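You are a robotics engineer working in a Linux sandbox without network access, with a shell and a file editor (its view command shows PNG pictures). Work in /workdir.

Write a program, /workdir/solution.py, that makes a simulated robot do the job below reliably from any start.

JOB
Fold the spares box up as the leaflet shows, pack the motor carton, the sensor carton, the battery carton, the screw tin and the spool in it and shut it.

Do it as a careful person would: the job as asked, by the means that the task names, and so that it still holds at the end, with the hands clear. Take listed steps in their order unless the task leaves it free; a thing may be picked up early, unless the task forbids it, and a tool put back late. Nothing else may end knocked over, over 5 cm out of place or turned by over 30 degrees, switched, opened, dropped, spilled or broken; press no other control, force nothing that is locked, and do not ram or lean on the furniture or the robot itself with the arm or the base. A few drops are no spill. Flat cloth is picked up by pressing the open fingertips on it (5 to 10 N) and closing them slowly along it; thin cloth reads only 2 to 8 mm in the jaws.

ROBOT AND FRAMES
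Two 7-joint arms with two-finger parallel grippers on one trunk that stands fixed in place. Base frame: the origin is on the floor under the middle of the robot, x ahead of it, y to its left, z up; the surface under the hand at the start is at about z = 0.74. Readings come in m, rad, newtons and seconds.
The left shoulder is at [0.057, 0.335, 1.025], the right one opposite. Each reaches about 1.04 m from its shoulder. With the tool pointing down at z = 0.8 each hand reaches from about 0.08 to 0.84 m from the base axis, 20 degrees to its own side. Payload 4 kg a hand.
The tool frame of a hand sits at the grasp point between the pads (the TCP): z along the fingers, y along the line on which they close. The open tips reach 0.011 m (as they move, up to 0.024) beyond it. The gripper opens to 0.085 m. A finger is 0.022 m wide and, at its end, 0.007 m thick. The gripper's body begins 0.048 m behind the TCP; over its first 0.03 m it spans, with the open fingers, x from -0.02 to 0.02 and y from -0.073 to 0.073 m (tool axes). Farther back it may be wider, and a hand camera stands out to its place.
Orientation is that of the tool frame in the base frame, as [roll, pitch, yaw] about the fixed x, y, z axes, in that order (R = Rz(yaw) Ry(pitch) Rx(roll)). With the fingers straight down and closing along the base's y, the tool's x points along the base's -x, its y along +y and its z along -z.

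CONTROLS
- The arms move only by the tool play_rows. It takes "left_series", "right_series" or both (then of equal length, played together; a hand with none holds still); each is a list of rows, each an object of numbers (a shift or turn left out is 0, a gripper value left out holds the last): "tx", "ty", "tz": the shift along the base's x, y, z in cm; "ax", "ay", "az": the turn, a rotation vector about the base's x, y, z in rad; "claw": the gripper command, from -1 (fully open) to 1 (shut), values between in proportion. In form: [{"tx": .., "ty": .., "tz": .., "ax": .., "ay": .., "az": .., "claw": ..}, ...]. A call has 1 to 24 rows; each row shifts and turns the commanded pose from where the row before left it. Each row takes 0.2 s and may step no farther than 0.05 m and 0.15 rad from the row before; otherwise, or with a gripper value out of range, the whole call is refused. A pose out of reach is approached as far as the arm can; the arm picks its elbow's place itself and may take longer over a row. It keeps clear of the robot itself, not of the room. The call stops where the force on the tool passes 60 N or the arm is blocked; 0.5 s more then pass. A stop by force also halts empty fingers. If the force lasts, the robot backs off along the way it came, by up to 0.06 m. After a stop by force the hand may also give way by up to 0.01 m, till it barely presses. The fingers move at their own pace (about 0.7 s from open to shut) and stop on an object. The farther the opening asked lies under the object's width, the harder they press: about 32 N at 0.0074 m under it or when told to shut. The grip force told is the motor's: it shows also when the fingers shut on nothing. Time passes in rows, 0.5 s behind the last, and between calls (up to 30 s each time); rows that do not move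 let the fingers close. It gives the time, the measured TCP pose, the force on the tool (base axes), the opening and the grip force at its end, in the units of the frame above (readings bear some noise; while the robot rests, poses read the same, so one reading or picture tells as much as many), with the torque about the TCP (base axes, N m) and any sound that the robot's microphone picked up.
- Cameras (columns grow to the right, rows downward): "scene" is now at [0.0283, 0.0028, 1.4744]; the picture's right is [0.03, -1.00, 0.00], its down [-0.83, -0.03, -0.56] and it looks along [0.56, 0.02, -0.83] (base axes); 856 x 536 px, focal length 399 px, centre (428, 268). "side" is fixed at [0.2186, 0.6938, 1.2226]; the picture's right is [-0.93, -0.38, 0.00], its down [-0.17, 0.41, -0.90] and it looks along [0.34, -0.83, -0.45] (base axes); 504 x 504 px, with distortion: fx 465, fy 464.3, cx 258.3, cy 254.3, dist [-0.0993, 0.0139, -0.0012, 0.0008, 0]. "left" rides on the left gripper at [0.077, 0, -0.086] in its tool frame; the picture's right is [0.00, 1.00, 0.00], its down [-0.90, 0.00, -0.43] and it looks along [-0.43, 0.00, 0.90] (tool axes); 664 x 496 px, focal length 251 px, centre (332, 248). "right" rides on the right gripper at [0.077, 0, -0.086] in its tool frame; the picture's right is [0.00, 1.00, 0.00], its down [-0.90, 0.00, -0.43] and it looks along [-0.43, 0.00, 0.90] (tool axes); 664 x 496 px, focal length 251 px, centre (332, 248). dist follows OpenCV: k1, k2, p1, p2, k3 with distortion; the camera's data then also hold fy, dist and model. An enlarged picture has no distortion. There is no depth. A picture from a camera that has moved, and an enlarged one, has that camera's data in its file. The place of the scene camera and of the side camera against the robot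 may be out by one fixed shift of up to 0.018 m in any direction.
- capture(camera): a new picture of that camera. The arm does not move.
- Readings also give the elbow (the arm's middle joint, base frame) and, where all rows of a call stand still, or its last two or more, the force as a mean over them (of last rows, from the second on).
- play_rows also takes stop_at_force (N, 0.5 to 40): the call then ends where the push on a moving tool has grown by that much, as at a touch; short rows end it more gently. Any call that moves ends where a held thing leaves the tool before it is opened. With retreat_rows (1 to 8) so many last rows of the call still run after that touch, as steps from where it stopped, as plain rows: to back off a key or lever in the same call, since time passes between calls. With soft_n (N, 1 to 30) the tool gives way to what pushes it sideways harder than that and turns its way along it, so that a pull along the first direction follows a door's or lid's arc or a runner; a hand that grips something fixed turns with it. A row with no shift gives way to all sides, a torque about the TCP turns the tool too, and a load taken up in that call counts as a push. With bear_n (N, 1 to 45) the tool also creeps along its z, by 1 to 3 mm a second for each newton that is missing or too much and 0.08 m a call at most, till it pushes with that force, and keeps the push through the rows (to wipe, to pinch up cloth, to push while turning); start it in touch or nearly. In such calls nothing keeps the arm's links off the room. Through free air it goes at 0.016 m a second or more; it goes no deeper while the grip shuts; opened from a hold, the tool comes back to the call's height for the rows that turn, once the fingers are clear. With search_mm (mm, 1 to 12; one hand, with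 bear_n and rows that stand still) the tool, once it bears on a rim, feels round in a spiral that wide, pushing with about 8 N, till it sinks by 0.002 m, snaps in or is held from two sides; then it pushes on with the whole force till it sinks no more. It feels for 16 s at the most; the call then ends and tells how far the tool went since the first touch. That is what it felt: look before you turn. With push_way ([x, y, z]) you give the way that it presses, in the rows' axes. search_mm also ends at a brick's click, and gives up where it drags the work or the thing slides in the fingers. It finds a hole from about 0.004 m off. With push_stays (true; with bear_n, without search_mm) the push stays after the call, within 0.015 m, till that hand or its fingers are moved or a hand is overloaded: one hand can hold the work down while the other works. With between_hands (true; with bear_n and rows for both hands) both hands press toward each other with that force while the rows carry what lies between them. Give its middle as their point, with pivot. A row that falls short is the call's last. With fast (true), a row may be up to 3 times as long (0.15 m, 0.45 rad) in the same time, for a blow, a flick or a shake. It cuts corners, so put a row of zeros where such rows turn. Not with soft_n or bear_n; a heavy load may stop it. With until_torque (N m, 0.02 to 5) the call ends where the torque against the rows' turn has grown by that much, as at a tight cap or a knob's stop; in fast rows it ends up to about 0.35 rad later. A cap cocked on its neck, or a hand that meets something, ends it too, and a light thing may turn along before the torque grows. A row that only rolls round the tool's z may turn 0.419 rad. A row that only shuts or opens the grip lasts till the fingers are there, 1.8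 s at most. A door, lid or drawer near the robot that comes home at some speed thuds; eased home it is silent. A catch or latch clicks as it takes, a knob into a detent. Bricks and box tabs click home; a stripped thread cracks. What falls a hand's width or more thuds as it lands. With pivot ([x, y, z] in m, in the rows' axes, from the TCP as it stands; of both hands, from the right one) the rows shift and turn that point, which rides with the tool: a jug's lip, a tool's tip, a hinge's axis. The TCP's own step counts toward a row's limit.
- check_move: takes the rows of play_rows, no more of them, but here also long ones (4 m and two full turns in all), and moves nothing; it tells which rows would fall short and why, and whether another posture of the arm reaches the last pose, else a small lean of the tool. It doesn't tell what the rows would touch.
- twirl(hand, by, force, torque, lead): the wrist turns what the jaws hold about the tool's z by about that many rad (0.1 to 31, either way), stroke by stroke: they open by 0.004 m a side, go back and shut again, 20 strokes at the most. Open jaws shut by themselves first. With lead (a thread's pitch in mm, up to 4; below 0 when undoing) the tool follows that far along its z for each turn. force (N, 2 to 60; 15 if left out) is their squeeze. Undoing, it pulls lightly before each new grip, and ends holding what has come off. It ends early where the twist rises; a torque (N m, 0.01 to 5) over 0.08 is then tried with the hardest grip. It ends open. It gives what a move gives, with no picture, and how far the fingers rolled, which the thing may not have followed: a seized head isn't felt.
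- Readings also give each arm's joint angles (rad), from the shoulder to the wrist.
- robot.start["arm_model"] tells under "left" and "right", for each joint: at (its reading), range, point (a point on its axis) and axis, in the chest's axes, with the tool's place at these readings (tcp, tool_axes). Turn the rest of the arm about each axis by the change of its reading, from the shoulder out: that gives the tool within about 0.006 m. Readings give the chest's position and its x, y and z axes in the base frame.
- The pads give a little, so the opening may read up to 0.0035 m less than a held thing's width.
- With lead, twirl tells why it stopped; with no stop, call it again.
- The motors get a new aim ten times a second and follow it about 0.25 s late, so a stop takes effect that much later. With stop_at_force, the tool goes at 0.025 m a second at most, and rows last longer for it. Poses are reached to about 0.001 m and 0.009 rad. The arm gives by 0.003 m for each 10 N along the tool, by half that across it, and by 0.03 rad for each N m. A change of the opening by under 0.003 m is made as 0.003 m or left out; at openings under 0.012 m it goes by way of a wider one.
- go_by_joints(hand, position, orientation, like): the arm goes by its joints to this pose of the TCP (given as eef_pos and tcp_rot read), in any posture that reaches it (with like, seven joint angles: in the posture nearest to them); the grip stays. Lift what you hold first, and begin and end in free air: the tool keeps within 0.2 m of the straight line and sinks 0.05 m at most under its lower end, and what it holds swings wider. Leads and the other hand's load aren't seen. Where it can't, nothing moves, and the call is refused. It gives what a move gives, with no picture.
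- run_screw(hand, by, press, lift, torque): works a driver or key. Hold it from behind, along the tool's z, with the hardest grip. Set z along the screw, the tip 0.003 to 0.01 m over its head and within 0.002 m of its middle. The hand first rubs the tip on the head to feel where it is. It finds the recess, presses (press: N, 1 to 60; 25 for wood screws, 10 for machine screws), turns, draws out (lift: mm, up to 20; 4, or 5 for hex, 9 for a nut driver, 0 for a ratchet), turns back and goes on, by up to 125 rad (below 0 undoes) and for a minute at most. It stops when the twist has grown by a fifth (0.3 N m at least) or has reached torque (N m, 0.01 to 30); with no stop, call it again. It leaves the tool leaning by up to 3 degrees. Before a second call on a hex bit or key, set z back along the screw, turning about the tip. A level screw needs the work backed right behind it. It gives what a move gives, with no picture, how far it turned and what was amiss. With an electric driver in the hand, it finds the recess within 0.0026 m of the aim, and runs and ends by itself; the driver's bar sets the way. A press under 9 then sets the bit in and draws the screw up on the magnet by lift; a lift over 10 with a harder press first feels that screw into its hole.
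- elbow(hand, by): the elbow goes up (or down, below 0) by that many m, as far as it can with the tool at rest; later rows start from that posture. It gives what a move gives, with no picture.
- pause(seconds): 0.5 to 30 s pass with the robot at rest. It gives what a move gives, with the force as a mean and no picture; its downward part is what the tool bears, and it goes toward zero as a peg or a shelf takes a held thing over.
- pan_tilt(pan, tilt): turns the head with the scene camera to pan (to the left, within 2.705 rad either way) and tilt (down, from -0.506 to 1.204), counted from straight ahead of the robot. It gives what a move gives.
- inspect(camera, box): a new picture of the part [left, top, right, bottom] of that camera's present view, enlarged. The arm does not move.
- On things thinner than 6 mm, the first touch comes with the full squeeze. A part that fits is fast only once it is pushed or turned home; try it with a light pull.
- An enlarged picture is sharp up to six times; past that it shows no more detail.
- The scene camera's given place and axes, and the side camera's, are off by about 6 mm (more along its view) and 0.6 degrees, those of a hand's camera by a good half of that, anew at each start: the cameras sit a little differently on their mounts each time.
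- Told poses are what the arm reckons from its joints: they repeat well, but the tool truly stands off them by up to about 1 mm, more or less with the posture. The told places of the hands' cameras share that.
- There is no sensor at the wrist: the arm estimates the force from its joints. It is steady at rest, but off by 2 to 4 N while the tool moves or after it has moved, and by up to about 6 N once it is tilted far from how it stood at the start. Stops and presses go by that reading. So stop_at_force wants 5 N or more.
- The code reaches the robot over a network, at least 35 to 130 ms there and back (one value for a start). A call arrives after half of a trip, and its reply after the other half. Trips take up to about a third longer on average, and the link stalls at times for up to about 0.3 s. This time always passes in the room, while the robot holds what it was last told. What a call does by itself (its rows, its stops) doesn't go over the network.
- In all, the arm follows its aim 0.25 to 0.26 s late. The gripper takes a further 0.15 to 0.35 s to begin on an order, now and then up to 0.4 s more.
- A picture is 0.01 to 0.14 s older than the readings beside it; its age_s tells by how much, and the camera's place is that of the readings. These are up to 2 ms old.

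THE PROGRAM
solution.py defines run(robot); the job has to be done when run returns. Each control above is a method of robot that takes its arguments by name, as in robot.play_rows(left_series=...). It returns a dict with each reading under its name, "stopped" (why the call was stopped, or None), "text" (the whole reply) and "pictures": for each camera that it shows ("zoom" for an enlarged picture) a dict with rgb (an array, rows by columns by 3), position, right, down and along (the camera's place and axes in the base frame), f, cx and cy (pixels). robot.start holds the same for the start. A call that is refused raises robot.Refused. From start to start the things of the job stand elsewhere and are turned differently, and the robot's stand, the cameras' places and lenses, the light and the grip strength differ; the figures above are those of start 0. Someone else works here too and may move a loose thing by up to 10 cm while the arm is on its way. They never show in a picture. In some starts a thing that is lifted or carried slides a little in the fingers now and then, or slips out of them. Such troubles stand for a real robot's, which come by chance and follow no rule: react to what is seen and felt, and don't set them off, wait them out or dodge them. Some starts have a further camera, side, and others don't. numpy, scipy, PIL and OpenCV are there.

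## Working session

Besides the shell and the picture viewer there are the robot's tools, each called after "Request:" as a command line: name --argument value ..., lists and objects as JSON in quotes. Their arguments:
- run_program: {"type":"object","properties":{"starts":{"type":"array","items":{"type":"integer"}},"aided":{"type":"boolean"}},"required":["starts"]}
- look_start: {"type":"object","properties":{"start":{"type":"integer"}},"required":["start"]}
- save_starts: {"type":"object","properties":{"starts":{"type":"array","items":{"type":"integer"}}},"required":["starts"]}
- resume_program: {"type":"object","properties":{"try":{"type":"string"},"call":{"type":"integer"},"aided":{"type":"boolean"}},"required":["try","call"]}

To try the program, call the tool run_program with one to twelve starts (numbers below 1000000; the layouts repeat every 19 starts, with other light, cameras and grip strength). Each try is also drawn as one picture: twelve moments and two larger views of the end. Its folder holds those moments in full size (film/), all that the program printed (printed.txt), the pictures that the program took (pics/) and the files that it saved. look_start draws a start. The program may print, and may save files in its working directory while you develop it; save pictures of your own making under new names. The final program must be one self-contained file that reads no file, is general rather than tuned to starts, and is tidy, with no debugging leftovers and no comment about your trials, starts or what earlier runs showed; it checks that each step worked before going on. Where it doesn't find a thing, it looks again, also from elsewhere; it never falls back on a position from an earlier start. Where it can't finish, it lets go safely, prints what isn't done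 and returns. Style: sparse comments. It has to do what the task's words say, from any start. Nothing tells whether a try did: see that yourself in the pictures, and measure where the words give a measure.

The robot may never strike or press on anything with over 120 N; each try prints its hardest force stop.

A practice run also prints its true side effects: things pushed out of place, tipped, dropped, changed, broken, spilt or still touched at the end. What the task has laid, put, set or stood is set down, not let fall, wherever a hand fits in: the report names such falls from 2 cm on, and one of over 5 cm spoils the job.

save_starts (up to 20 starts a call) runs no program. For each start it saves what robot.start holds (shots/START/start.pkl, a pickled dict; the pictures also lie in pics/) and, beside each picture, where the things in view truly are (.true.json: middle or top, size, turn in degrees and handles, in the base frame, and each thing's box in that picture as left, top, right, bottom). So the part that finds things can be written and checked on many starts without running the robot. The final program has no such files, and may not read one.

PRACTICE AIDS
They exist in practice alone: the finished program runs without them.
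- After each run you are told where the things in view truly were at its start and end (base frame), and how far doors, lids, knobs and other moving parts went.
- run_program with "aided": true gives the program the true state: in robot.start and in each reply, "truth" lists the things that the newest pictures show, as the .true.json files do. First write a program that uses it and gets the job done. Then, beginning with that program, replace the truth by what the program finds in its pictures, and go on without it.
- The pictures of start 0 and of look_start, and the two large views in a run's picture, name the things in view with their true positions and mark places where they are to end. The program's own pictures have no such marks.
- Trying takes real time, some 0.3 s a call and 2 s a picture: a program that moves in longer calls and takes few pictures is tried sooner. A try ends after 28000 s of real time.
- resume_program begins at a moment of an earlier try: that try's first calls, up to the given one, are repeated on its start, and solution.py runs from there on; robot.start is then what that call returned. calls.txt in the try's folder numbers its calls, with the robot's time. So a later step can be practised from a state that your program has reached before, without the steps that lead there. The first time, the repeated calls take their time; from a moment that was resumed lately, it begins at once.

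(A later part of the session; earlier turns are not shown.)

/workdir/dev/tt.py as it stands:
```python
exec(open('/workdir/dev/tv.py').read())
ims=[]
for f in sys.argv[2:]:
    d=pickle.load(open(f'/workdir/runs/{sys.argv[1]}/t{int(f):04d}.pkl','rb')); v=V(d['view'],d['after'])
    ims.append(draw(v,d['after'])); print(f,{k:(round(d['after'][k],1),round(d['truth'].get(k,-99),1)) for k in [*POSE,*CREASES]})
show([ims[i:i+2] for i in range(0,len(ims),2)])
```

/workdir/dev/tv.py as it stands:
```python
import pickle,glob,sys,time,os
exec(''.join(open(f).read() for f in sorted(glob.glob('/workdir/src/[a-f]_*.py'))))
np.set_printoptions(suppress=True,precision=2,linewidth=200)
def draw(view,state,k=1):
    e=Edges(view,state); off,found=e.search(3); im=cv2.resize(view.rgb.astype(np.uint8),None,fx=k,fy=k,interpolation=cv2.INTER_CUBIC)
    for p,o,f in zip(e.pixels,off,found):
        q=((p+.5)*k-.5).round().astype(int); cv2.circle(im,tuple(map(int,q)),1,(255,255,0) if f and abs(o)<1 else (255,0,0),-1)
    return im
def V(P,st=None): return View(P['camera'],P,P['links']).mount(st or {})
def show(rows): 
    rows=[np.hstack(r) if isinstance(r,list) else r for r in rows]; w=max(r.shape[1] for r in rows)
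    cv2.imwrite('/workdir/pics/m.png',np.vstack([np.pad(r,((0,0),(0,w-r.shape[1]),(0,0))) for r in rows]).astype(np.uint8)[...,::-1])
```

Request:
run_program --starts '[20,23,24,27,30,33]' --aided true

```text
start 20: the program ran to its end; ended at 976 s after 489 calls; force stops 0; side effects: none; picture: runs/056_start20/film.png
truly, at the start (base frame, m): spares box middle [0.382, -0.108, 0.741], turned -1.0 degrees; motor carton middle [0.587, 0.038, 0.75], turned 0.0 degrees; spares box inside top [0.382, -0.106, 0.743], turned -1.0 degrees; sensor carton middle [0.613, 0.122, 0.749], turned -84.0 degrees; battery carton middle [0.629, -0.086, 0.748], turned -96.0 degrees; screw tin middle [0.678, 0.04, 0.748], turned 67.0 degrees; spool middle [0.582, -0.202, 0.749], turned -131.0 degrees; spares box right front ear middle [0.496, -0.212, 0.741], turned to -0.0 degrees (shut 90.0, open 0.0); spares box right lid wing middle [0.489, 0.09, 0.741], turned to 0.0 degrees (shut 90.0, open 0.0); contact cleaner bottle middle [0.525, -0.408, 0.79], turned -90.0 degrees; spares box lid flap middle [0.385, 0.179, 0.741], turned to 0.0 degrees (shut 90.0, open 0.0); glue remover bottle middle [0.465, -0.408, 0.777], turned -90.0 degrees; spares box wall top middle [0.38, -0.236, 0.741], turned to -0.0 degrees (shut 90.0, open 0.0); spares box inner wall middle [0.38, -0.263, 0.741], turned to 0.0 degrees (shut 90.0, open 0.0); spares box front wall middle [0.381, -0.209, 0.741], turned to -0.0 degrees (shut 90.0, open 0.0); alcohol bottle middle [0.403, -0.408, 0.786], turned -90.0 degrees
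truly, at the end (base frame, m): spares box middle [0.426, -0.022, 0.741], turned 1.0 degrees; motor carton middle [0.39, -0.05, 0.753], turned 1.0 degrees; spares box inside top [0.426, -0.021, 0.743], turned 1.0 degrees; sensor carton middle [0.475, 0.012, 0.752], turned 1.0 degrees; battery carton middle [0.467, -0.045, 0.751], turned -89.0 degrees; screw tin middle [0.367, 0.004, 0.751], turned 102.0 degrees; spool middle [0.416, 0.011, 0.752], turned -129.0 degrees; alcohol bottle middle [0.403, -0.408, 0.786], turned -90.0 degrees; glue remover bottle middle [0.465, -0.408, 0.777], turned -90.0 degrees; flux bottle middle [0.342, -0.408, 0.772], turned -90.0 degrees; contact cleaner bottle middle [0.525, -0.408, 0.79], turned -90.0 degrees; lens fluid bottle middle [0.285, -0.408, 0.781], turned -90.0 degrees; main controller module middle [0.525, 0.497, 0.746], turned -90.0 degrees; cleaning caddy middle [0.37, -0.6, 0.754], turned -90.0 degrees; motor driver module middle [0.587, 0.51, 0.75], turned -90.0 degrees; blue cloth middle [0.559, -0.599, 0.75], its own corners [[0.497, -0.461, 0.741], [0.496, -0.747, 0.741], [0.639, -0.738, 0.741], [0.61, -0.447, 0.743]], 45% lying open
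truly, parts that move: spares box right front ear turns from 90 (shut) to 0 (open) degrees: -0 at the start, -14.2 to 146.9 on the way, 89.6 at the end; spares box right lid wing turns from 90 (shut) to 0 (open) degrees: 0 at the start, 0 to 169.3 on the way, 99.5 at the end; spares box lid flap turns from 90 (shut) to 0 (open) degrees: 0 at the start, 0 to 106 on the way, 86.4 at the end; spares box wall top turns from 90 (shut) to 0 (open) degrees: -0 at the start, -0 to 94.5 on the way, 92.8 at the end; spares box inner wall turns from 90 (shut) to 0 (open) degrees: 0 at the start, 0 to 123.3 on the way, 86.4 at the end; spares box front wall turns from 90 (shut) to 0 (open) degrees: -0 at the start, -0.1 to 91.1 on the way, 89.4 at the end; spares box left lid wing turns from 90 (shut) to 0 (open) degrees: 0 at the start, 0 to 168 on the way, 100.4 at the end; spares box lid turns from 90 (shut) to 0 (open) degrees: 0 at the start, -3.6 to 93.2 on the way, 93.2 at the end
 T 67 425 -53 1.8 e -3.0 -25.5 1.8 a0.07 
 S 76 batter right 8 0.53 [631 -85   0] lie 1 e [1.6 0.7] 0
 S 89 batter right 25 0.50 [667 -85   0] lie 1 e [1.4 1. ] 1
  !! 230 ['heard: click, click']
 T 246 422 -28 -0.3 e 1.1 -0.5 0.7 a0.72 
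  !! 313 ["left hand out of reach, approached as far as the arm can: row 1 (row 1: the arm can't take that pose from this posture; short by 0.0 m and 0.052 rad)"]
FAILED 313 raise the back wall : left hand out of reach, approached as far as the arm can: row 1 (row 1: the arm can't take that pose from this posture; short by 0.0 m and 0.052 rad)
 S 320 motor  scene 4 0.51 [584 277   0] lie 1 e [-0.5  0.1] -0
 S 384 batter right 8 0.57 [668 -86   0] lie 1 e [ 1.6 -0.1] 0
 S 397 batter right 25 0.56 [668 -85   0] lie 1 e [2.1 0.3] 0
 T 485 427 -23 1.6 e 0.7 -0.6 0.6 a0.41 ba=86(~87) li=95(~93) fl=85(~86)
 T 489 427 -23 1.6 e 0.7 -0.6 0.6 a0.41 ba=86(~87) li=95(~93) fl=87(~86)
0:0 1:38 2:90 3:108 4:126 5:142 6:158 7:176 8:192 9:210 10:236 11:263 12:282 13:300 14:333 15:355 16:379 17:417 18:438 19:459 20:461
END 21 call 489 x=426 y=-22 ya=1 fe-=90 wi-=100 fl=86 to=93 in=86 fr=89 wi+=100 li=93 be+=89 ba=87 si-=90 be-=89 si+=90 fe+=90

start 23: the program ran to its end; ended at 908 s after 449 calls; force stops 0; side effects: none; picture: runs/056_start23/film.png
truly, at the start (base frame, m): spares box middle [0.456, 0.058, 0.741], turned 157.0 degrees; motor carton middle [0.654, 0.188, 0.75], turned -143.0 degrees; spares box inside top [0.455, 0.057, 0.743], turned 157.0 degrees; sensor carton middle [0.571, 0.232, 0.749], turned -31.0 degrees; battery carton middle [0.647, 0.064, 0.748], turned 14.0 degrees; screw tin middle [0.593, -0.129, 0.748], turned 22.0 degrees; spool middle [0.565, -0.299, 0.749], turned 84.0 degrees; spares box left lid wing middle [0.476, -0.166, 0.741], turned to 0.0 degrees (shut 90.0, open 0.0); contact cleaner bottle middle [0.525, -0.408, 0.79], turned -90.0 degrees; glue remover bottle middle [0.465, -0.408, 0.777], turned -90.0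 degrees; alcohol bottle middle [0.403, -0.408, 0.786], turned -90.0 degrees; spares box inner wall middle [0.515, 0.201, 0.741], turned to 0.0 degrees (shut 90.0, open 0.0); spares box lid flap middle [0.345, -0.207, 0.741], turned to 0.0 degrees (shut 90.0, open 0.0); spares box wall top middle [0.505, 0.176, 0.741], turned to 0.0 degrees (shut 90.0, open 0.0); spares box lid middle [0.38, -0.123, 0.741], turned to 0.0 degrees (shut 90.0, open 0.0); spares box left back ear middle [0.524, -0.079, 0.741], turned to 0.0 degrees (shut 90.0, open 0.0)
truly, at the end (base frame, m): spares box middle [0.435, 0.021, 0.741], turned 180.0 degrees; motor carton middle [0.397, 0.047, 0.753], turned -180.0 degrees; spares box inside top [0.435, 0.019, 0.743], turned 180.0 degrees; sensor carton middle [0.485, -0.01, 0.752], turned 179.0 degrees; battery carton middle [0.478, 0.045, 0.751], turned 0.0 degrees; screw tin middle [0.377, -0.007, 0.751], turned 81.0 degrees; spool middle [0.428, -0.012, 0.752], turned 82.0 degrees; alcohol bottle middle [0.403, -0.408, 0.786], turned -90.0 degrees; glue remover bottle middle [0.465, -0.408, 0.777], turned -90.0 degrees; flux bottle middle [0.342, -0.408, 0.772], turned -90.0 degrees; contact cleaner bottle middle [0.525, -0.408, 0.79], turned -90.0 degrees; lens fluid bottle middle [0.285, -0.408, 0.781], turned -90.0 degrees; main controller module middle [0.525, 0.497, 0.746], turned -90.0 degrees; cleaning caddy middle [0.37, -0.6, 0.754], turned -90.0 degrees; motor driver module middle [0.587, 0.51, 0.75], turned -90.0 degrees; blue cloth middle [0.558, -0.599, 0.75], its own corners [[0.496, -0.461, 0.741], [0.496, -0.747, 0.741], [0.639, -0.738, 0.741], [0.61, -0.447, 0.743]], 45% lying open
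truly, parts that move: spares box left lid wing turns from 90 (shut) to 0 (open) degrees: 0 at the start, 0 to 166.3 on the way, 98.1 at the end; spares box inner wall turns from 90 (shut) to 0 (open) degrees: 0 at the start, 0 to 123.3 on the way, 88.6 at the end; spares box lid flap turns from 90 (shut) to 0 (open) degrees: 0 at the start, 0 to 107.8 on the way, 86.4 at the end; spares box wall top turns from 90 (shut) to 0 (open) degrees: 0 at the start, 0 to 92.3 on the way, 90.6 at the end; spares box lid turns from 90 (shut) to 0 (open) degrees: 0 at the start, -2.1 to 93.3 on the way, 93.3 at the end; spares box left back ear turns from 90 (shut) to 0 (open) degrees: 0 at the start, -12.8 to 147.1 on the way, 89.4 at the end; spares box right side turns from 90 (shut) to 0 (open) degrees: 0 at the start, 0 to 144.2 on the way, 89.4 at the end; spares box right back ear turns from 90 (shut) to 0 (open) degrees: 0 at the start, -22.5 to 148.8 on the way, 89.4 at the end
 S 40 batter scene 4 0.55 [646  63   0] lie 1 e [-1.3 -0.8] 1
FAILED 46 make room : the battery carton is not in the fingers
 S 51 batter scene 4 0.00 [647  64   0] lie 0 e [-10.9  71.2] -12
 T 60 434 20 174.1 e -0.5 -0.1 0.1 a0.94 
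  !! 213 ['stopped in row 4 (left hand): the held thing left the tool; the commanded pose is now the measured one']
  !! 222 ['heard: click, click']
 T 277 431 15 180.1 e 0.9 0.2 0.1 a0.62 wi-=20(26)
 S 355 batter right 8 0.53 [658  -8   0] lie 1 e [-0.  -0.8] -0
 S 373 screw  scene 4 0.38 [ 592 -129    0] lie 0 e [-1.1 -0.1] 0
 S 373 screw  scene 105 0.38 [ 592 -129    0] lie 0 e [-1.1 -0.1] 0
 S 380 screw  right 8 0.56 [ 593 -130    0] lie 1 e [ 0.1 -1.3] 0
 T 445 435 21 179.9 e 0.3 -0.3 -0.1 a0.44 ba=87(~88) li=95(~93) fl=92(~86)
 T 449 435 21 179.8 e 0.3 -0.3 -0.2 a0.43 ba=87(~88) li=95(~93) fl=90(~86)
0:0 1:38 2:69 3:88 4:106 5:122 6:138 7:156 8:183 9:201 10:228 11:246 12:265 13:283 14:308 15:329 16:350 17:371 18:397 19:419 20:421
END 21 call 449 x=435 y=21 ya=180 wi-=98 in=89 fl=86 to=91 li=93 be-=89 si+=89 be+=89 fe+=90 ba=88 wi+=100 si-=89 fr=89 fe-=90

start 24: the program ran to its end; ended at 969 s after 502 calls; force stops 0; side effects: none; picture: runs/056_start24/film.png
truly, at the start (base frame, m): spares box middle [0.385, 0.132, 0.741], turned -171.0 degrees; motor carton middle [0.58, 0.267, 0.75], turned 94.0 degrees; spares box inside top [0.385, 0.13, 0.743], turned -171.0 degrees; sensor carton middle [0.632, 0.085, 0.749], turned 19.0 degrees; battery carton middle [0.603, -0.121, 0.748], turned -153.0 degrees; screw tin middle [0.608, -0.055, 0.748], turned -101.0 degrees; spool middle [0.622, 0.011, 0.749], turned 171.0 degrees; spares box left front ear middle [0.483, 0.251, 0.741], turned to -0.0 degrees (shut 90.0, open 0.0); spares box inner wall middle [0.36, 0.285, 0.741], turned to 0.0 degrees (shut 90.0, open 0.0); spares box wall top middle [0.364, 0.258, 0.741], turned to -0.0 degrees (shut 90.0, open 0.0); spares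 box front wall middle [0.369, 0.231, 0.741], turned to -0.0 degrees (shut 90.0, open 0.0); spares box left side middle [0.499, 0.15, 0.741], turned to 0.0 degrees (shut 90.0, open 0.0); spares box lid flap middle [0.431, -0.152, 0.741], turned to 0.0 degrees (shut 90.0, open 0.0); spares box lid middle [0.416, -0.062, 0.741], turned to 0.0 degrees (shut 90.0, open 0.0); spares box left lid wing middle [0.521, -0.048, 0.741], turned to 0.0 degrees (shut 90.0, open 0.0); spares box right lid wing middle [0.313, -0.082, 0.741], turned to 0.0 degrees (shut 90.0, open 0.0)
truly, at the end (base frame, m): spares box middle [0.424, 0.101, 0.741], turned 179.0 degrees; motor carton middle [0.387, 0.129, 0.753], turned -1.0 degrees; spares box inside top [0.424, 0.099, 0.743], turned 179.0 degrees; sensor carton middle [0.474, 0.072, 0.752], turned 0.0 degrees; battery carton middle [0.467, 0.123, 0.751], turned 180.0 degrees; screw tin middle [0.367, 0.074, 0.751], turned -102.0 degrees; spool middle [0.417, 0.068, 0.752], turned 169.0 degrees; alcohol bottle middle [0.403, -0.308, 0.786], turned -90.0 degrees; glue remover bottle middle [0.465, -0.308, 0.777], turned -90.0 degrees; cleaning caddy middle [0.37, -0.5, 0.754], turned -90.0 degrees; flux bottle middle [0.342, -0.308, 0.772], turned -90.0 degrees; contact cleaner bottle middle [0.525, -0.308, 0.79], turned -90.0 degrees; lens fluid bottle middle [0.285, -0.308, 0.781], turned -90.0 degrees; blue cloth middle [0.559, -0.499, 0.75], its own corners [[0.497, -0.361, 0.741], [0.496, -0.647, 0.741], [0.639, -0.638, 0.741], [0.61, -0.347, 0.743]], 45% lying open; spares box wall top middle [0.425, 0.174, 0.79], turned to 90.3 degrees (shut 90.0, open 0.0); main controller module middle [0.525, 0.597, 0.746], turned -90.0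 degrees
truly, parts that move: spares box left front ear turns from 90 (shut) to 0 (open) degrees: -0 at the start, -12.9 to 146.5 on the way, 89.6 at the end; spares box inner wall turns from 90 (shut) to 0 (open) degrees: 0 at the start, 0 to 123.3 on the way, 88.8 at the end; spares box wall top turns from 90 (shut) to 0 (open) degrees: -0 at the start, -0 to 92.2 on the way, 90.3 at the end; spares box front wall turns from 90 (shut) to 0 (open) degrees: -0 at the start, -0.1 to 91.2 on the way, 89.4 at the end; spares box left side turns from 90 (shut) to 0 (open) degrees: 0 at the start, 0 to 140.7 on the way, 89.3 at the end; spares box lid flap turns from 90 (shut) to 0 (open) degrees: 0 at the start, 0 to 107.4 on the way, 86.7 at the end; spares box lid turns from 90 (shut) to 0 (open) degrees: 0 at the start, -4.9 to 92.9 on the way, 92.9 at the end; spares box left lid wing turns from 90 (shut) to 0 (open) degrees: 0 at the start, 0 to 164.8 on the way, 97.5 at the end
 S 39 sensor scene 4 0.54 [631  86   0] lie 0 e [-0.6  0.9] 1
 T 64 421 110 183.1 e 0.6 0.6 0.1 a0.92 
 S 75 sensor scene 4 0.56 [632  86   0] lie 0 e [-0.4  1.1] 1
 S 94 sensor scene 4 0.55 [631  86   0] lie 0 e [-0.6  1. ] 1
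 S 115 screw  right 8 0.54 [609 -55   0] lie 1 e [0.6 0.5] 0
 T 146 425 115 180.4 e 0.6 1.0 0.4 a0.89 si+=86(~86) fe+=-9(~-9) be+=-9(~-9)
 S 148 sensor scene 4 0.52 [631  86   0] lie 0 e [-0.6  0.9] 1
 S 164 sensor scene 4 0.53 [631  86   0] lie 0 e [-0.7  1.1] 1
 S 180 sensor scene 4 0.52 [631  86   0] lie 0 e [-0.7  1. ] 1
 S 198 sensor scene 4 0.53 [631  86   0] lie 0 e [-0.7  1. ] 1
 S 214 sensor scene 4 0.53 [631  86   0] lie 0 e [-0.7  1. ] 1
  !! 250 ['heard: click, click']
 S 258 sensor scene 4 0.52 [631  86   0] lie 0 e [-0.7  1. ] 1
 T 266 424 107 180.2 e 0.8 0.3 0.2 a0.73 
 S 285 sensor scene 4 0.52 [631  86   0] lie 0 e [-0.7  1. ] 0
 S 304 sensor scene 4 0.52 [631  86   0] lie 0 e [-0.7  1. ] 1
 S 322 sensor scene 4 0.52 [631  86   0] lie 0 e [-0.7  1. ] 1
 T 411 425 98 179.4 e 1.2 0.2 -0.6 a0.46 
 T 415 425 98 179.4 e 1.2 0.2 -0.6 a0.48 
 T 426 425 98 179.3 e 1.3 0.1 -0.7 a0.47 
 T 438 425 98 179.4 e 1.2 0.3 -0.6 a0.47 
 T 442 425 98 179.4 e 1.1 0.3 -0.6 a0.47 
 T 452 425 98 179.3 e 1.4 0.1 -0.7 a0.45 
 T 464 425 98 179.4 e 1.2 0.3 -0.6 a0.46 
 T 468 425 98 179.4 e 1.2 0.3 -0.6 a0.48 
 T 470 425 98 179.4 e 1.2 0.3 -0.6 a0.47 
 T 474 425 98 179.4 e 1.2 0.3 -0.6 a0.47 
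 T 478 425 98 179.4 e 1.3 0.3 -0.6 a0.47 
  !! 489 ['stopped in row 4 (right hand): the held thing left the tool; the commanded pose is now the measured one']
 T 498 425 101 179.5 e 1.2 0.4 0.5 a0.43 ba=90(~87) li=92(~93) fl=56(~87)
 T 502 425 101 179.5 e 1.2 0.4 0.5 a0.44 ba=90(~87) li=93(~93) fl=88(~87)
0:0 1:37 2:73 3:92 4:146 5:162 6:178 7:196 8:212 9:230 10:256 11:283 12:302 13:320 14:345 15:366 16:387 17:410 18:437 19:463 20:469
END 21 call 502 x=424 y=101 ya=179 fe-=90 in=89 to=90 fr=89 si-=89 fl=87 li=93 wi-=98 wi+=101 fe+=90 si+=89 ba=87 be+=89 be-=89

start 27: the program ran to its end; ended at 933 s after 469 calls; force stops 0; side effects: none; picture: runs/056_start27/film.png
truly, at the start (base frame, m): spares box middle [0.449, -0.02, 0.741], turned -175.0 degrees; motor carton middle [0.63, 0.137, 0.75], turned 104.0 degrees; spares box inside top [0.449, -0.021, 0.743], turned -175.0 degrees; sensor carton middle [0.701, 0.12, 0.749], turned 98.0 degrees; battery carton middle [0.721, 0.0, 0.748], turned -137.0 degrees; screw tin middle [0.724, -0.151, 0.748], turned 96.0 degrees; spool middle [0.65, -0.246, 0.749], turned -31.0 degrees; spares box inner wall middle [0.437, 0.135, 0.741], turned to 0.0 degrees (shut 90.0, open 0.0); spares box lid middle [0.465, -0.215, 0.741], turned to 0.0 degrees (shut 90.0, open 0.0); spares box left lid wing middle [0.57, -0.21, 0.741], turned to 0.0 degrees (shut 90.0, open 0.0); spares box wall top middle [0.439, 0.108, 0.741], turned to -0.0 degrees (shut 90.0, open 0.0); spares box left front ear middle [0.556, 0.092, 0.741], turned to -0.0 degrees (shut 90.0, open 0.0); spares box back wall middle [0.457, -0.12, 0.741], turned to -0.0 degrees (shut 90.0, open 0.0); spares box left back ear middle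 [0.572, -0.11, 0.741], turned to 0.0 degrees (shut 90.0, open 0.0); spares box front wall middle [0.441, 0.081, 0.741], turned to -0.0 degrees (shut 90.0, open 0.0); spares box lid flap middle [0.473, -0.306, 0.741], turned to 0.0 degrees (shut 90.0, open 0.0)
truly, at the end (base frame, m): spares box middle [0.442, 0.016, 0.741], turned 180.0 degrees; motor carton middle [0.405, 0.045, 0.753], turned -1.0 degrees; spares box inside top [0.442, 0.014, 0.743], turned 180.0 degrees; sensor carton middle [0.493, -0.013, 0.752], turned 1.0 degrees; battery carton middle [0.485, 0.038, 0.751], turned -179.0 degrees; screw tin middle [0.385, -0.012, 0.751], turned 96.0 degrees; spool middle [0.435, -0.019, 0.752], turned -33.0 degrees; alcohol bottle middle [0.453, -0.408, 0.786], turned -90.0 degrees; flux bottle middle [0.392, -0.408, 0.772], turned -90.0 degrees; lens fluid bottle middle [0.335, -0.408, 0.781], turned -90.0 degrees; glue remover bottle middle [0.515, -0.408, 0.777], turned -90.0 degrees; contact cleaner bottle middle [0.575, -0.408, 0.79], turned -90.0 degrees; cleaning caddy middle [0.42, -0.6, 0.754], turned -90.0 degrees; main controller module middle [0.575, 0.497, 0.746], turned -90.0 degrees; motor driver module middle [0.637, 0.51, 0.75], turned -90.0 degrees; blue cloth middle [0.608, -0.599, 0.75], its own corners [[0.546, -0.461, 0.741], [0.546, -0.747, 0.741], [0.689, -0.738, 0.741], [0.66, -0.447, 0.743]], 45% lying open
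truly, parts that move: spares box inner wall turns from 90 (shut) to 0 (open) degrees: 0 at the start, 0 to 122.7 on the way, 87.7 at the end; spares box lid turns from 90 (shut) to 0 (open) degrees: 0 at the start, -3.3 to 92.9 on the way, 92.9 at the end; spares box left lid wing turns from 90 (shut) to 0 (open) degrees: 0 at the start, 0 to 166.5 on the way, 99.2 at the end; spares box wall top turns from 90 (shut) to 0 (open) degrees: -0 at the start, -0 to 93.1 on the way, 91.5 at the end; spares box left front ear turns from 90 (shut) to 0 (open) degrees: -0 at the start, -11.6 to 146.3 on the way, 89.6 at the end; spares box back wall turns from 90 (shut) to 0 (open) degrees: -0 at the start, -0.1 to 90.5 on the way, 87.4 at the end; spares box left back ear turns from 90 (shut) to 0 (open) degrees: 0 at the start, -11.6 to 146.2 on the way, 89.4 at the end; spares box front wall turns from 90 (shut) to 0 (open) degrees: -0 at the start, -0 to 91.6 on the way, 89.4 at the end
 
 S 51 batter scene 4 0.52 [718   0   0] lie 1 e [-2.5 -0.2] -0
 S 70 batter scene 4 0.53 [718   0   0] lie 1 e [-2.5 -0.2] -0
 S 88 batter scene 4 0.53 [718   0   0] lie 1 e [-2.5 -0.2] -0
 S 104 batter scene 4 0.53 [718   0   0] lie 1 e [-2.5 -0.2] -0
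 S 120 batter scene 4 0.53 [718   0   0] lie 1 e [-2.6 -0.2] -0
 S 138 batter scene 4 0.52 [719   0   0] lie 1 e [-2.5 -0.2] -0
 S 154 batter scene 4 0.53 [718   0   0] lie 1 e [-2.5 -0.2] 0
  !! 174 ['stopped in row 3 (left hand): the held thing left the tool; the commanded pose is now the measured one']
  !! 191 ['heard: click, click']
 S 199 batter scene 4 0.54 [718   0   0] lie 1 e [-2.5 -0.2] -0
 T 233 455 33 183.5 e 0.2 -0.4 -0.5 a0.54 
 S 234 motor  scene 4 0.75 [641 191   0] lie 0 e [-2.4 -1.9] 0
 S 234 batter scene 4 0.47 [718   0   0] lie 1 e [-2.7 -0.2] 0
 T 242 440 18 180.7 e 0.8 -0.2 -0.3 a0.62 
 T 254 440 16 181.5 e 0.1 -0.2 -0.5 a0.53 wi+=22(21)
 T 261 434 18 181.2 e 0.3 -0.5 0.2 a0.54 
 S 262 batter scene 4 0.46 [718   0   0] lie 1 e [-2.6 -0.2] -0
 T 272 439 13 180.3 e 0.1 -0.6 0.3 a0.58 wi-=19(24)
 S 280 batter scene 4 0.46 [718   0   0] lie 1 e [-2.6 -0.2] -0
 T 303 442 14 179.6 e 0.2 -0.2 -0.4 a0.52 ba=44(~43) wi-=101(~99)
 T 304 442 14 179.6 e 0.3 -0.3 -0.4 a0.50 
 T 308 442 14 179.6 e 0.3 -0.3 -0.4 a0.51 
 S 309 motor  scene 4 0.76 [641 191   0] lie 1 e [-2.3 -2. ] 0
 T 329 442 14 179.6 e 0.3 -0.3 -0.4 a0.48 
 T 333 442 14 179.6 e 0.2 -0.3 -0.4 a0.49 
 T 342 442 14 179.6 e 0.3 -0.3 -0.4 a0.54 
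 T 354 442 14 179.6 e 0.2 -0.3 -0.4 a0.48 
 T 358 442 14 179.6 e 0.3 -0.3 -0.4 a0.48 
 T 367 442 14 179.5 e 0.4 -0.5 -0.5 a0.49 
 T 379 442 15 179.6 e 0.5 -0.4 -0.4 a0.49 
 T 383 442 15 179.6 e 0.4 -0.5 -0.4 a0.48 
 T 394 442 14 179.6 e 0.5 -0.6 -0.4 a0.48 
 T 406 442 15 179.5 e 0.5 -0.4 -0.5 a0.48 
 T 410 443 14 179.5 e 0.5 -0.6 -0.5 a0.45 
 T 420 443 14 179.6 e 0.6 -0.7 -0.4 a0.49 
 T 432 443 15 179.5 e 0.5 -0.5 -0.5 a0.47 
 T 436 443 14 179.5 e 0.5 -0.7 -0.5 a0.46 
 T 438 443 14 179.5 e 0.5 -0.6 -0.5 a0.47 
 T 442 443 14 179.5 e 0.5 -0.6 -0.5 a0.48 
 T 446 443 14 179.5 e 0.5 -0.5 -0.5 a0.47 
 T 465 443 16 179.6 e 0.8 -0.3 -0.4 a0.37 ba=86(~87) li=94(~93) fl=87(~87)
 T 469 443 16 179.6 e 0.8 -0.3 -0.4 a0.36 ba=86(~87) li=95(~93) fl=87(~87)
0:0 1:38 2:49 3:68 4:86 5:102 6:118 7:136 8:152 9:170 10:197 11:232 12:260 13:278 14:303 15:328 16:353 17:378 18:405 19:431 20:437
END 21 call 469 x=442 y=16 ya=180 in=88 li=93 wi-=99 to=92 fe-=90 ba=87 be-=89 fr=89 fl=87 wi+=100 fe+=90 si+=90 be+=89 si-=90

start 30: the program ran to its end; ended at 979 s after 483 calls; force stops 0; side effects: none; picture: runs/056_start30/film.png
truly, at the start (base frame, m): spares box middle [0.446, -0.009, 0.741], turned 172.0 degrees; motor carton middle [0.658, 0.243, 0.75], turned -3.0 degrees; spares box inside top [0.445, -0.011, 0.743], turned 172.0 degrees; sensor carton middle [0.623, 0.163, 0.749], turned -125.0 degrees; battery carton middle [0.655, 0.059, 0.748], turned -53.0 degrees; screw tin middle [0.656, -0.207, 0.748], turned -53.0 degrees; spool middle [0.638, -0.111, 0.749], turned -71.0 degrees; alcohol bottle middle [0.453, -0.358, 0.786], turned -90.0 degrees; glue remover bottle middle [0.515, -0.358, 0.777], turned -90.0 degrees; contact cleaner bottle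 middle [0.575, -0.358, 0.79], turned -90.0 degrees; spares box left lid wing middle [0.523, -0.221, 0.741], turned to 0.0 degrees (shut 90.0, open 0.0); spares box lid middle [0.419, -0.204, 0.741], turned to 0.0 degrees (shut 90.0, open 0.0); spares box lid flap middle [0.406, -0.294, 0.741], turned to 0.0 degrees (shut 90.0, open 0.0); flux bottle middle [0.392, -0.358, 0.772], turned -90.0 degrees; spares box left back ear middle [0.546, -0.124, 0.741], turned to 0.0 degrees (shut 90.0, open 0.0); spares box back wall middle [0.432, -0.109, 0.741], turned to -0.0 degrees (shut 90.0, open 0.0)
truly, at the end (base frame, m): spares box middle [0.439, 0.064, 0.741], turned -180.0 degrees; motor carton middle [0.402, 0.091, 0.753], turned 0.0 degrees; spares box inside top [0.439, 0.062, 0.743], turned -180.0 degrees; sensor carton middle [0.49, 0.033, 0.752], turned 180.0 degrees; battery carton middle [0.484, 0.087, 0.751], turned 0.0 degrees; screw tin middle [0.383, 0.034, 0.751], turned -56.0 degrees; spool middle [0.433, 0.029, 0.752], turned -75.0 degrees; alcohol bottle middle [0.453, -0.358, 0.786], turned -90.0 degrees; flux bottle middle [0.392, -0.358, 0.772], turned -90.0 degrees; lens fluid bottle middle [0.335, -0.358, 0.781], turned -90.0 degrees; glue remover bottle middle [0.515, -0.358, 0.777], turned -90.0 degrees; cleaning caddy middle [0.42, -0.55, 0.754], turned -90.0 degrees; contact cleaner bottle middle [0.575, -0.358, 0.79], turned -90.0 degrees; main controller module middle [0.575, 0.547, 0.746], turned -90.0 degrees; blue cloth middle [0.608, -0.549, 0.75], its own corners [[0.546, -0.411, 0.741], [0.546, -0.697, 0.741], [0.689, -0.688, 0.741], [0.66, -0.397, 0.743]], 45% lying open; spares box wall top middle [0.439, 0.137, 0.79], turned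 to 90.4 degrees (shut 90.0, open 0.0)
truly, parts that move: spares box left lid wing turns from 90 (shut) to 0 (open) degrees: 0 at the start, 0 to 166.8 on the way, 99.6 at the end; spares box lid turns from 90 (shut) to 0 (open) degrees: 0 at the start, -2.6 to 92.2 on the way, 92.2 at the end; spares box lid flap turns from 90 (shut) to 0 (open) degrees: 0 at the start, 0 to 107.1 on the way, 87.3 at the end; spares box left back ear turns from 90 (shut) to 0 (open) degrees: 0 at the start, -12.9 to 147.8 on the way, 89.4 at the end; spares box back wall turns from 90 (shut) to 0 (open) degrees: -0 at the start, -0.1 to 90.5 on the way, 87.4 at the end; spares box right side turns from 90 (shut) to 0 (open) degrees: 0 at the start, 0 to 143.7 on the way, 89.3 at the end; spares box right front ear turns from 90 (shut) to 0 (open) degrees: -0 at the start, -21.3 to 150.4 on the way, 89.6 at the end; spares box right back ear turns from 90 (shut) to 0 (open) degrees: 0 at the start, -21.2 to 147.4 on the way, 89.4 at the end
 S 35 motor  scene 150 0.80 [658 240   0] lie 0 e [-0.2 -3. ] -1
 S 40 motor  scene 4 0.80 [658 240   0] lie 0 e [-0.3 -3.1] -0
 S 40 batter scene 4 0.48 [654  57   0] lie 1 e [-0.9 -1.9] -0
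FAILED 46 make room : the battery carton is not in the fingers
 S 51 motor  scene 4 0.81 [658 240   0] lie 0 e [-0.3 -3.1] -1
 S 51 batter scene 4 0.00 [655  58   0] lie 0 e [-4.6 78.1] 50
 S 51 batter scene 105 0.49 [658 -22   0] lie 1 e [-1.5 -1.7] -0
 T 63 448 61 177.7 e 0.1 -0.8 -0.3 a0.92 
 S 83 motor  scene 4 0.80 [658 240   0] lie 0 e [-0.3 -3.1] -1
 S 83 batter scene 4 0.50 [658 -22   0] lie 1 e [-1.5 -1.7] -0
 S 102 motor  scene 4 0.81 [658 240   0] lie 0 e [-0.3 -3.1] -1
 S 102 batter scene 4 0.52 [658 -22   0] lie 1 e [-1.5 -1.7] -0
 S 137 motor  scene 4 0.80 [658 240   0] lie 0 e [-0.4 -3.1] -0
 S 137 batter scene 4 0.52 [658 -22   0] lie 1 e [-1.6 -1.7] -0
 S 153 motor  scene 4 0.80 [658 240   0] lie 0 e [-0.4 -3.1] -1
 S 153 batter scene 4 0.51 [658 -22   0] lie 1 e [-1.6 -1.7] -0
 S 169 motor  scene 4 0.80 [658 240   0] lie 0 e [-0.4 -3.1] -1
 S 169 batter scene 4 0.51 [658 -22   0] lie 1 e [-1.6 -1.7] -0
 S 196 motor  scene 4 0.79 [658 240   0] lie 0 e [-0.4 -3.1] -0
 S 196 batter scene 4 0.50 [658 -22   0] lie 1 e [-1.5 -1.7] -0
 S 212 motor  scene 4 0.80 [658 240   0] lie 0 e [-0.4 -3.1] -1
 S 212 batter scene 4 0.49 [658 -22   0] lie 1 e [-1.6 -1.6] -0
  !! 248 ['heard: click, click']
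 S 256 motor  scene 4 0.80 [658 240   0] lie 0 e [-0.4 -3.1] -0
 S 256 batter scene 4 0.50 [658 -22   0] lie 1 e [-1.6 -1.7] -0
 S 274 motor  scene 4 0.79 [658 240   0] lie 0 e [-0.4 -3.1] -1
 S 274 batter scene 4 0.51 [658 -22   0] lie 1 e [-1.6 -1.6] -0
 S 293 motor  scene 4 0.80 [658 240   0] lie 0 e [-0.4 -3.1] -1
 S 293 batter scene 4 0.50 [658 -22   0] lie 1 e [-1.5 -1.7] -0
 T 303 454 54 180.4 e 1.1 -0.7 -0.6 a0.62 wi-=19(24)
 S 311 motor  scene 4 0.80 [658 240   0] lie 0 e [-0.3 -3.1] -1
 S 311 batter scene 4 0.50 [658 -22   0] lie 1 e [-1.6 -1.7] -0
 T 479 441 63 179.9 e 1.8 -1.5 -0.1 a0.44 ba=86(~87) li=95(~92) fl=85(~87)
 T 483 441 63 179.9 e 1.8 -1.4 -0.1 a0.44 ba=86(~87) li=95(~92) fl=84(~87)
0:0 1:38 2:81 3:100 4:135 5:151 6:167 7:194 8:210 9:228 10:254 11:272 12:291 13:309 14:345 15:366 16:387 17:409 18:431 19:453 20:455
END 21 call 483 x=439 y=64 ya=-180 wi-=100 li=92 fl=87 be-=89 ba=87 si+=89 fe+=90 be+=89 fr=89 to=90 wi+=101 si-=89 fe-=90 in=89

start 33: the program ran to its end; ended at 956 s after 478 calls; force stops 0; side effects: none; picture: runs/056_start33/film.png
truly, at the start (base frame, m): spares box middle [0.399, 0.109, 0.741], turned 9.0 degrees; motor carton middle [0.583, 0.184, 0.75], turned -57.0 degrees; spares box inside top [0.398, 0.111, 0.743], turned 9.0 degrees; sensor carton middle [0.559, 0.277, 0.749], turned -115.0 degrees; battery carton middle [0.599, 0.046, 0.748], turned 126.0 degrees; screw tin middle [0.666, 0.215, 0.748], turned 113.0 degrees; spool middle [0.619, -0.041, 0.749], turned 130.0 degrees; spares box inner wall middle [0.423, -0.044, 0.741], turned to 0.0 degrees (shut 90.0, open 0.0); spares box wall top middle [0.418, -0.017, 0.741], turned to -0.0 degrees (shut 90.0, open 0.0); spares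 box front wall middle [0.414, 0.01, 0.741], turned to -0.0 degrees (shut 90.0, open 0.0); spares box right front ear middle [0.529, 0.026, 0.741], turned to -0.0 degrees (shut 90.0, open 0.0); spares box left front ear middle [0.3, -0.01, 0.741], turned to -0.0 degrees (shut 90.0, open 0.0); contact cleaner bottle middle [0.525, -0.258, 0.79], turned -90.0 degrees; glue remover bottle middle [0.465, -0.258, 0.777], turned -90.0 degrees; spares box right lid wing middle [0.472, 0.322, 0.741], turned to 0.0 degrees (shut 90.0, open 0.0); alcohol bottle middle [0.403, -0.258, 0.786], turned -90.0 degrees
truly, at the end (base frame, m): spares box middle [0.429, 0.082, 0.741], turned 2.0 degrees; motor carton middle [0.393, 0.054, 0.753], turned -179.0 degrees; spares box inside top [0.429, 0.084, 0.743], turned 2.0 degrees; sensor carton middle [0.478, 0.113, 0.752], turned -178.0 degrees; battery carton middle [0.472, 0.06, 0.751], turned -178.0 degrees; screw tin middle [0.372, 0.108, 0.751], turned 115.0 degrees; spool middle [0.42, 0.116, 0.752], turned 131.0 degrees; cleaning caddy middle [0.37, -0.45, 0.754], turned -90.0 degrees; alcohol bottle middle [0.403, -0.258, 0.786], turned -90.0 degrees; glue remover bottle middle [0.465, -0.258, 0.777], turned -90.0 degrees; flux bottle middle [0.342, -0.258, 0.772], turned -90.0 degrees; blue cloth middle [0.559, -0.449, 0.75], its own corners [[0.497, -0.311, 0.741], [0.496, -0.597, 0.741], [0.639, -0.588, 0.741], [0.61, -0.297, 0.743]], 45% lying open; contact cleaner bottle middle [0.525, -0.258, 0.79], turned -90.0 degrees; lens fluid bottle middle [0.285, -0.258, 0.781], turned -90.0 degrees; spares box back wall middle [0.427, 0.16, 0.766], turned to 87.4 degrees (shut 90.0, open 0.0); spares box left back ear middle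 [0.362, 0.154, 0.766], turned to 89.4 degrees (shut 90.0, open 0.0)
truly, parts that move: spares box inner wall turns from 90 (shut) to 0 (open) degrees: 0 at the start, 0 to 125.6 on the way, 88 at the end; spares box wall top turns from 90 (shut) to 0 (open) degrees: -0 at the start, -0 to 92.8 on the way, 91.2 at the end; spares box front wall turns from 90 (shut) to 0 (open) degrees: -0 at the start, -0.1 to 92.2 on the way, 89.4 at the end; spares box right front ear turns from 90 (shut) to 0 (open) degrees: -0 at the start, -12.9 to 146 on the way, 89.6 at the end; spares box left front ear turns from 90 (shut) to 0 (open) degrees: -0 at the start, -20.4 to 147.5 on the way, 89.6 at the end; spares box right lid wing turns from 90 (shut) to 0 (open) degrees: 0 at the start, 0 to 168.7 on the way, 100.1 at the end; spares box lid flap turns from 90 (shut) to 0 (open) degrees: 0 at the start, 0 to 107.8 on the way, 86.6 at the end; spares box lid turns from 90 (shut) to 0 (open) degrees: 0 at the start, -3.5 to 93 on the way, 93 at the end
 S 77 batter right 8 0.58 [600  45   0] lie 1 e [ 0.6 -1.2] 0
 T 99 431 70 3.0 e -0.1 -0.2 0.0 a0.94 
  !! 234 ['stopped in row 3 (right hand): the held thing left the tool; the commanded pose is now the measured one']
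  !! 250 ['heard: click, click']
 T 271 427 80 0.1 e 0.7 -0.2 0.1 a0.66 
 S 393 batter right 8 0.55 [ 600 -120    0] lie 1 e [ 0.1 -0.5] 0
 T 420 429 86 1.7 e 0.5 -0.6 0.7 a0.55 
 T 478 430 83 1.7 e 0.8 0.9 -0.3 a0.51 ba=88(87) li=94(~93) fl=67(~87)
0:0 1:38 2:108 3:127 4:145 5:161 6:177 7:195 8:211 9:229 10:256 11:283 12:302 13:320 14:345 15:366 16:388 17:409 18:431 19:452 20:454
END 21 call 478 x=429 y=82 ya=2 in=88 to=91 fr=89 fe-=90 fe+=90 wi-=100 fl=87 li=93 be+=89 ba=87 si+=90 wi+=100 be-=89 si-=89
```

```bash
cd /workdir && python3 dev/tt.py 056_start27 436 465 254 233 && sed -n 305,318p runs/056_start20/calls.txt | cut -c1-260
```

```text
436 {'x': (np.float64(442.5), 442.0), 'y': (np.float64(14.3), 15.0), 'yaw': (np.float64(179.5), 180.0), 'front': (np.float64(89.4), 89.4), 'top': (89, 91.5), 'inner': (90, 87.6), 'back': (np.float64(43.6), 42.8), 'lid': (0.0, 0.3), 'flap': (np.float64(58.4), 57.9), 'side+': (89.3, 89.5), 'front ear+': (89.3, 89.6), 'back ear+': (np.float64(87.5), 87.6), 'wing+': (np.float64(101.2), 100.0), 'side-': (89.3, 89.5), 'front ear-': (89.3, 89.6), 'back ear-': (np.float64(86.4), 86.6), 'wing-': (np.float64(100.6), 99.2)}
465 {'x': (np.float64(442.8), 442.0), 'y': (np.float64(15.7), 16.0), 'yaw': (np.float64(179.6), 180.0), 'front': (np.float64(89.4), 89.4), 'top': (89, 91.5), 'inner': (90, 87.7), 'back': (np.float64(86.1), 87.4), 'lid': (np.float64(94.0), 92.9), 'flap': (np.float64(87.0), 86.7), 'side+': (89.3, 89.5), 'front ear+': (89.3, 89.6), 'back ear+': (np.float64(87.5), 89.4), 'wing+': (np.float64(101.2), 100.0), 'side-': (89.3, 89.5), 'front ear-': (89.3, 89.6), 'back ear-': (np.float64(86.4), 89.4), 'wing-': (np.float64(100.6), 99.2)}
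254 {'x': (np.float64(440.1), 440.0), 'y': (np.float64(15.8), 16.0), 'yaw': (np.float64(181.5), -178.0), 'front': (np.float64(89.4), 89.4), 'top': (89, 91.6), 'inner': (90, 87.6), 'back': (0.0, -0.1), 'lid': (0.0, 0.1), 'flap': (np.float64(58.4), 57.7), 'side+': (89.3, 89.5), 'front ear+': (89.3, 89.6), 'back ear+': (np.float64(87.5), 87.4), 'wing+': (np.float64(21.6), 21.0), 'side-': (89.3, 89.5), 'front ear-': (89.3, 89.6), 'back ear-': (np.float64(86.4), 86.5), 'wing-': (0.0, 0.1)}
233 {'x': (np.float64(455.2), 455.0), 'y': (np.float64(32.6), 33.0), 'yaw': (np.float64(183.5), -176.0), 'front': (np.float64(89.4), 89.4), 'top': (89, 91.6), 'inner': (90, 87.5), 'back': (0.0, -0.0), 'lid': (0.0, 0.0), 'flap': (np.float64(58.4), 57.7), 'side+': (89.3, 89.6), 'front ear+': (89.3, 89.6), 'back ear+': (np.float64(87.5), 87.4), 'wing+': (0.0, 0.2), 'side-': (89.3, 89.6), 'front ear-': (89.3, 89.6), 'back ear-': (np.float64(86.4), 86.5), 'wing-': (0.0, 0.1)}
305 668.5 s play_rows
306 668.6 s inspect
307 670.9 s play_rows
308 671.8 s play_rows
309 673.2 s play_rows
310 678.0 s play_rows
311 685.6 s pause
312 687.8 s play_rows
313 690.1 s play_rows
314 691.3 s play_rows
315 692.5 s play_rows
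316 697.9 s play_rows
317 701.3 s play_rows
318 701.4 s inspect
```

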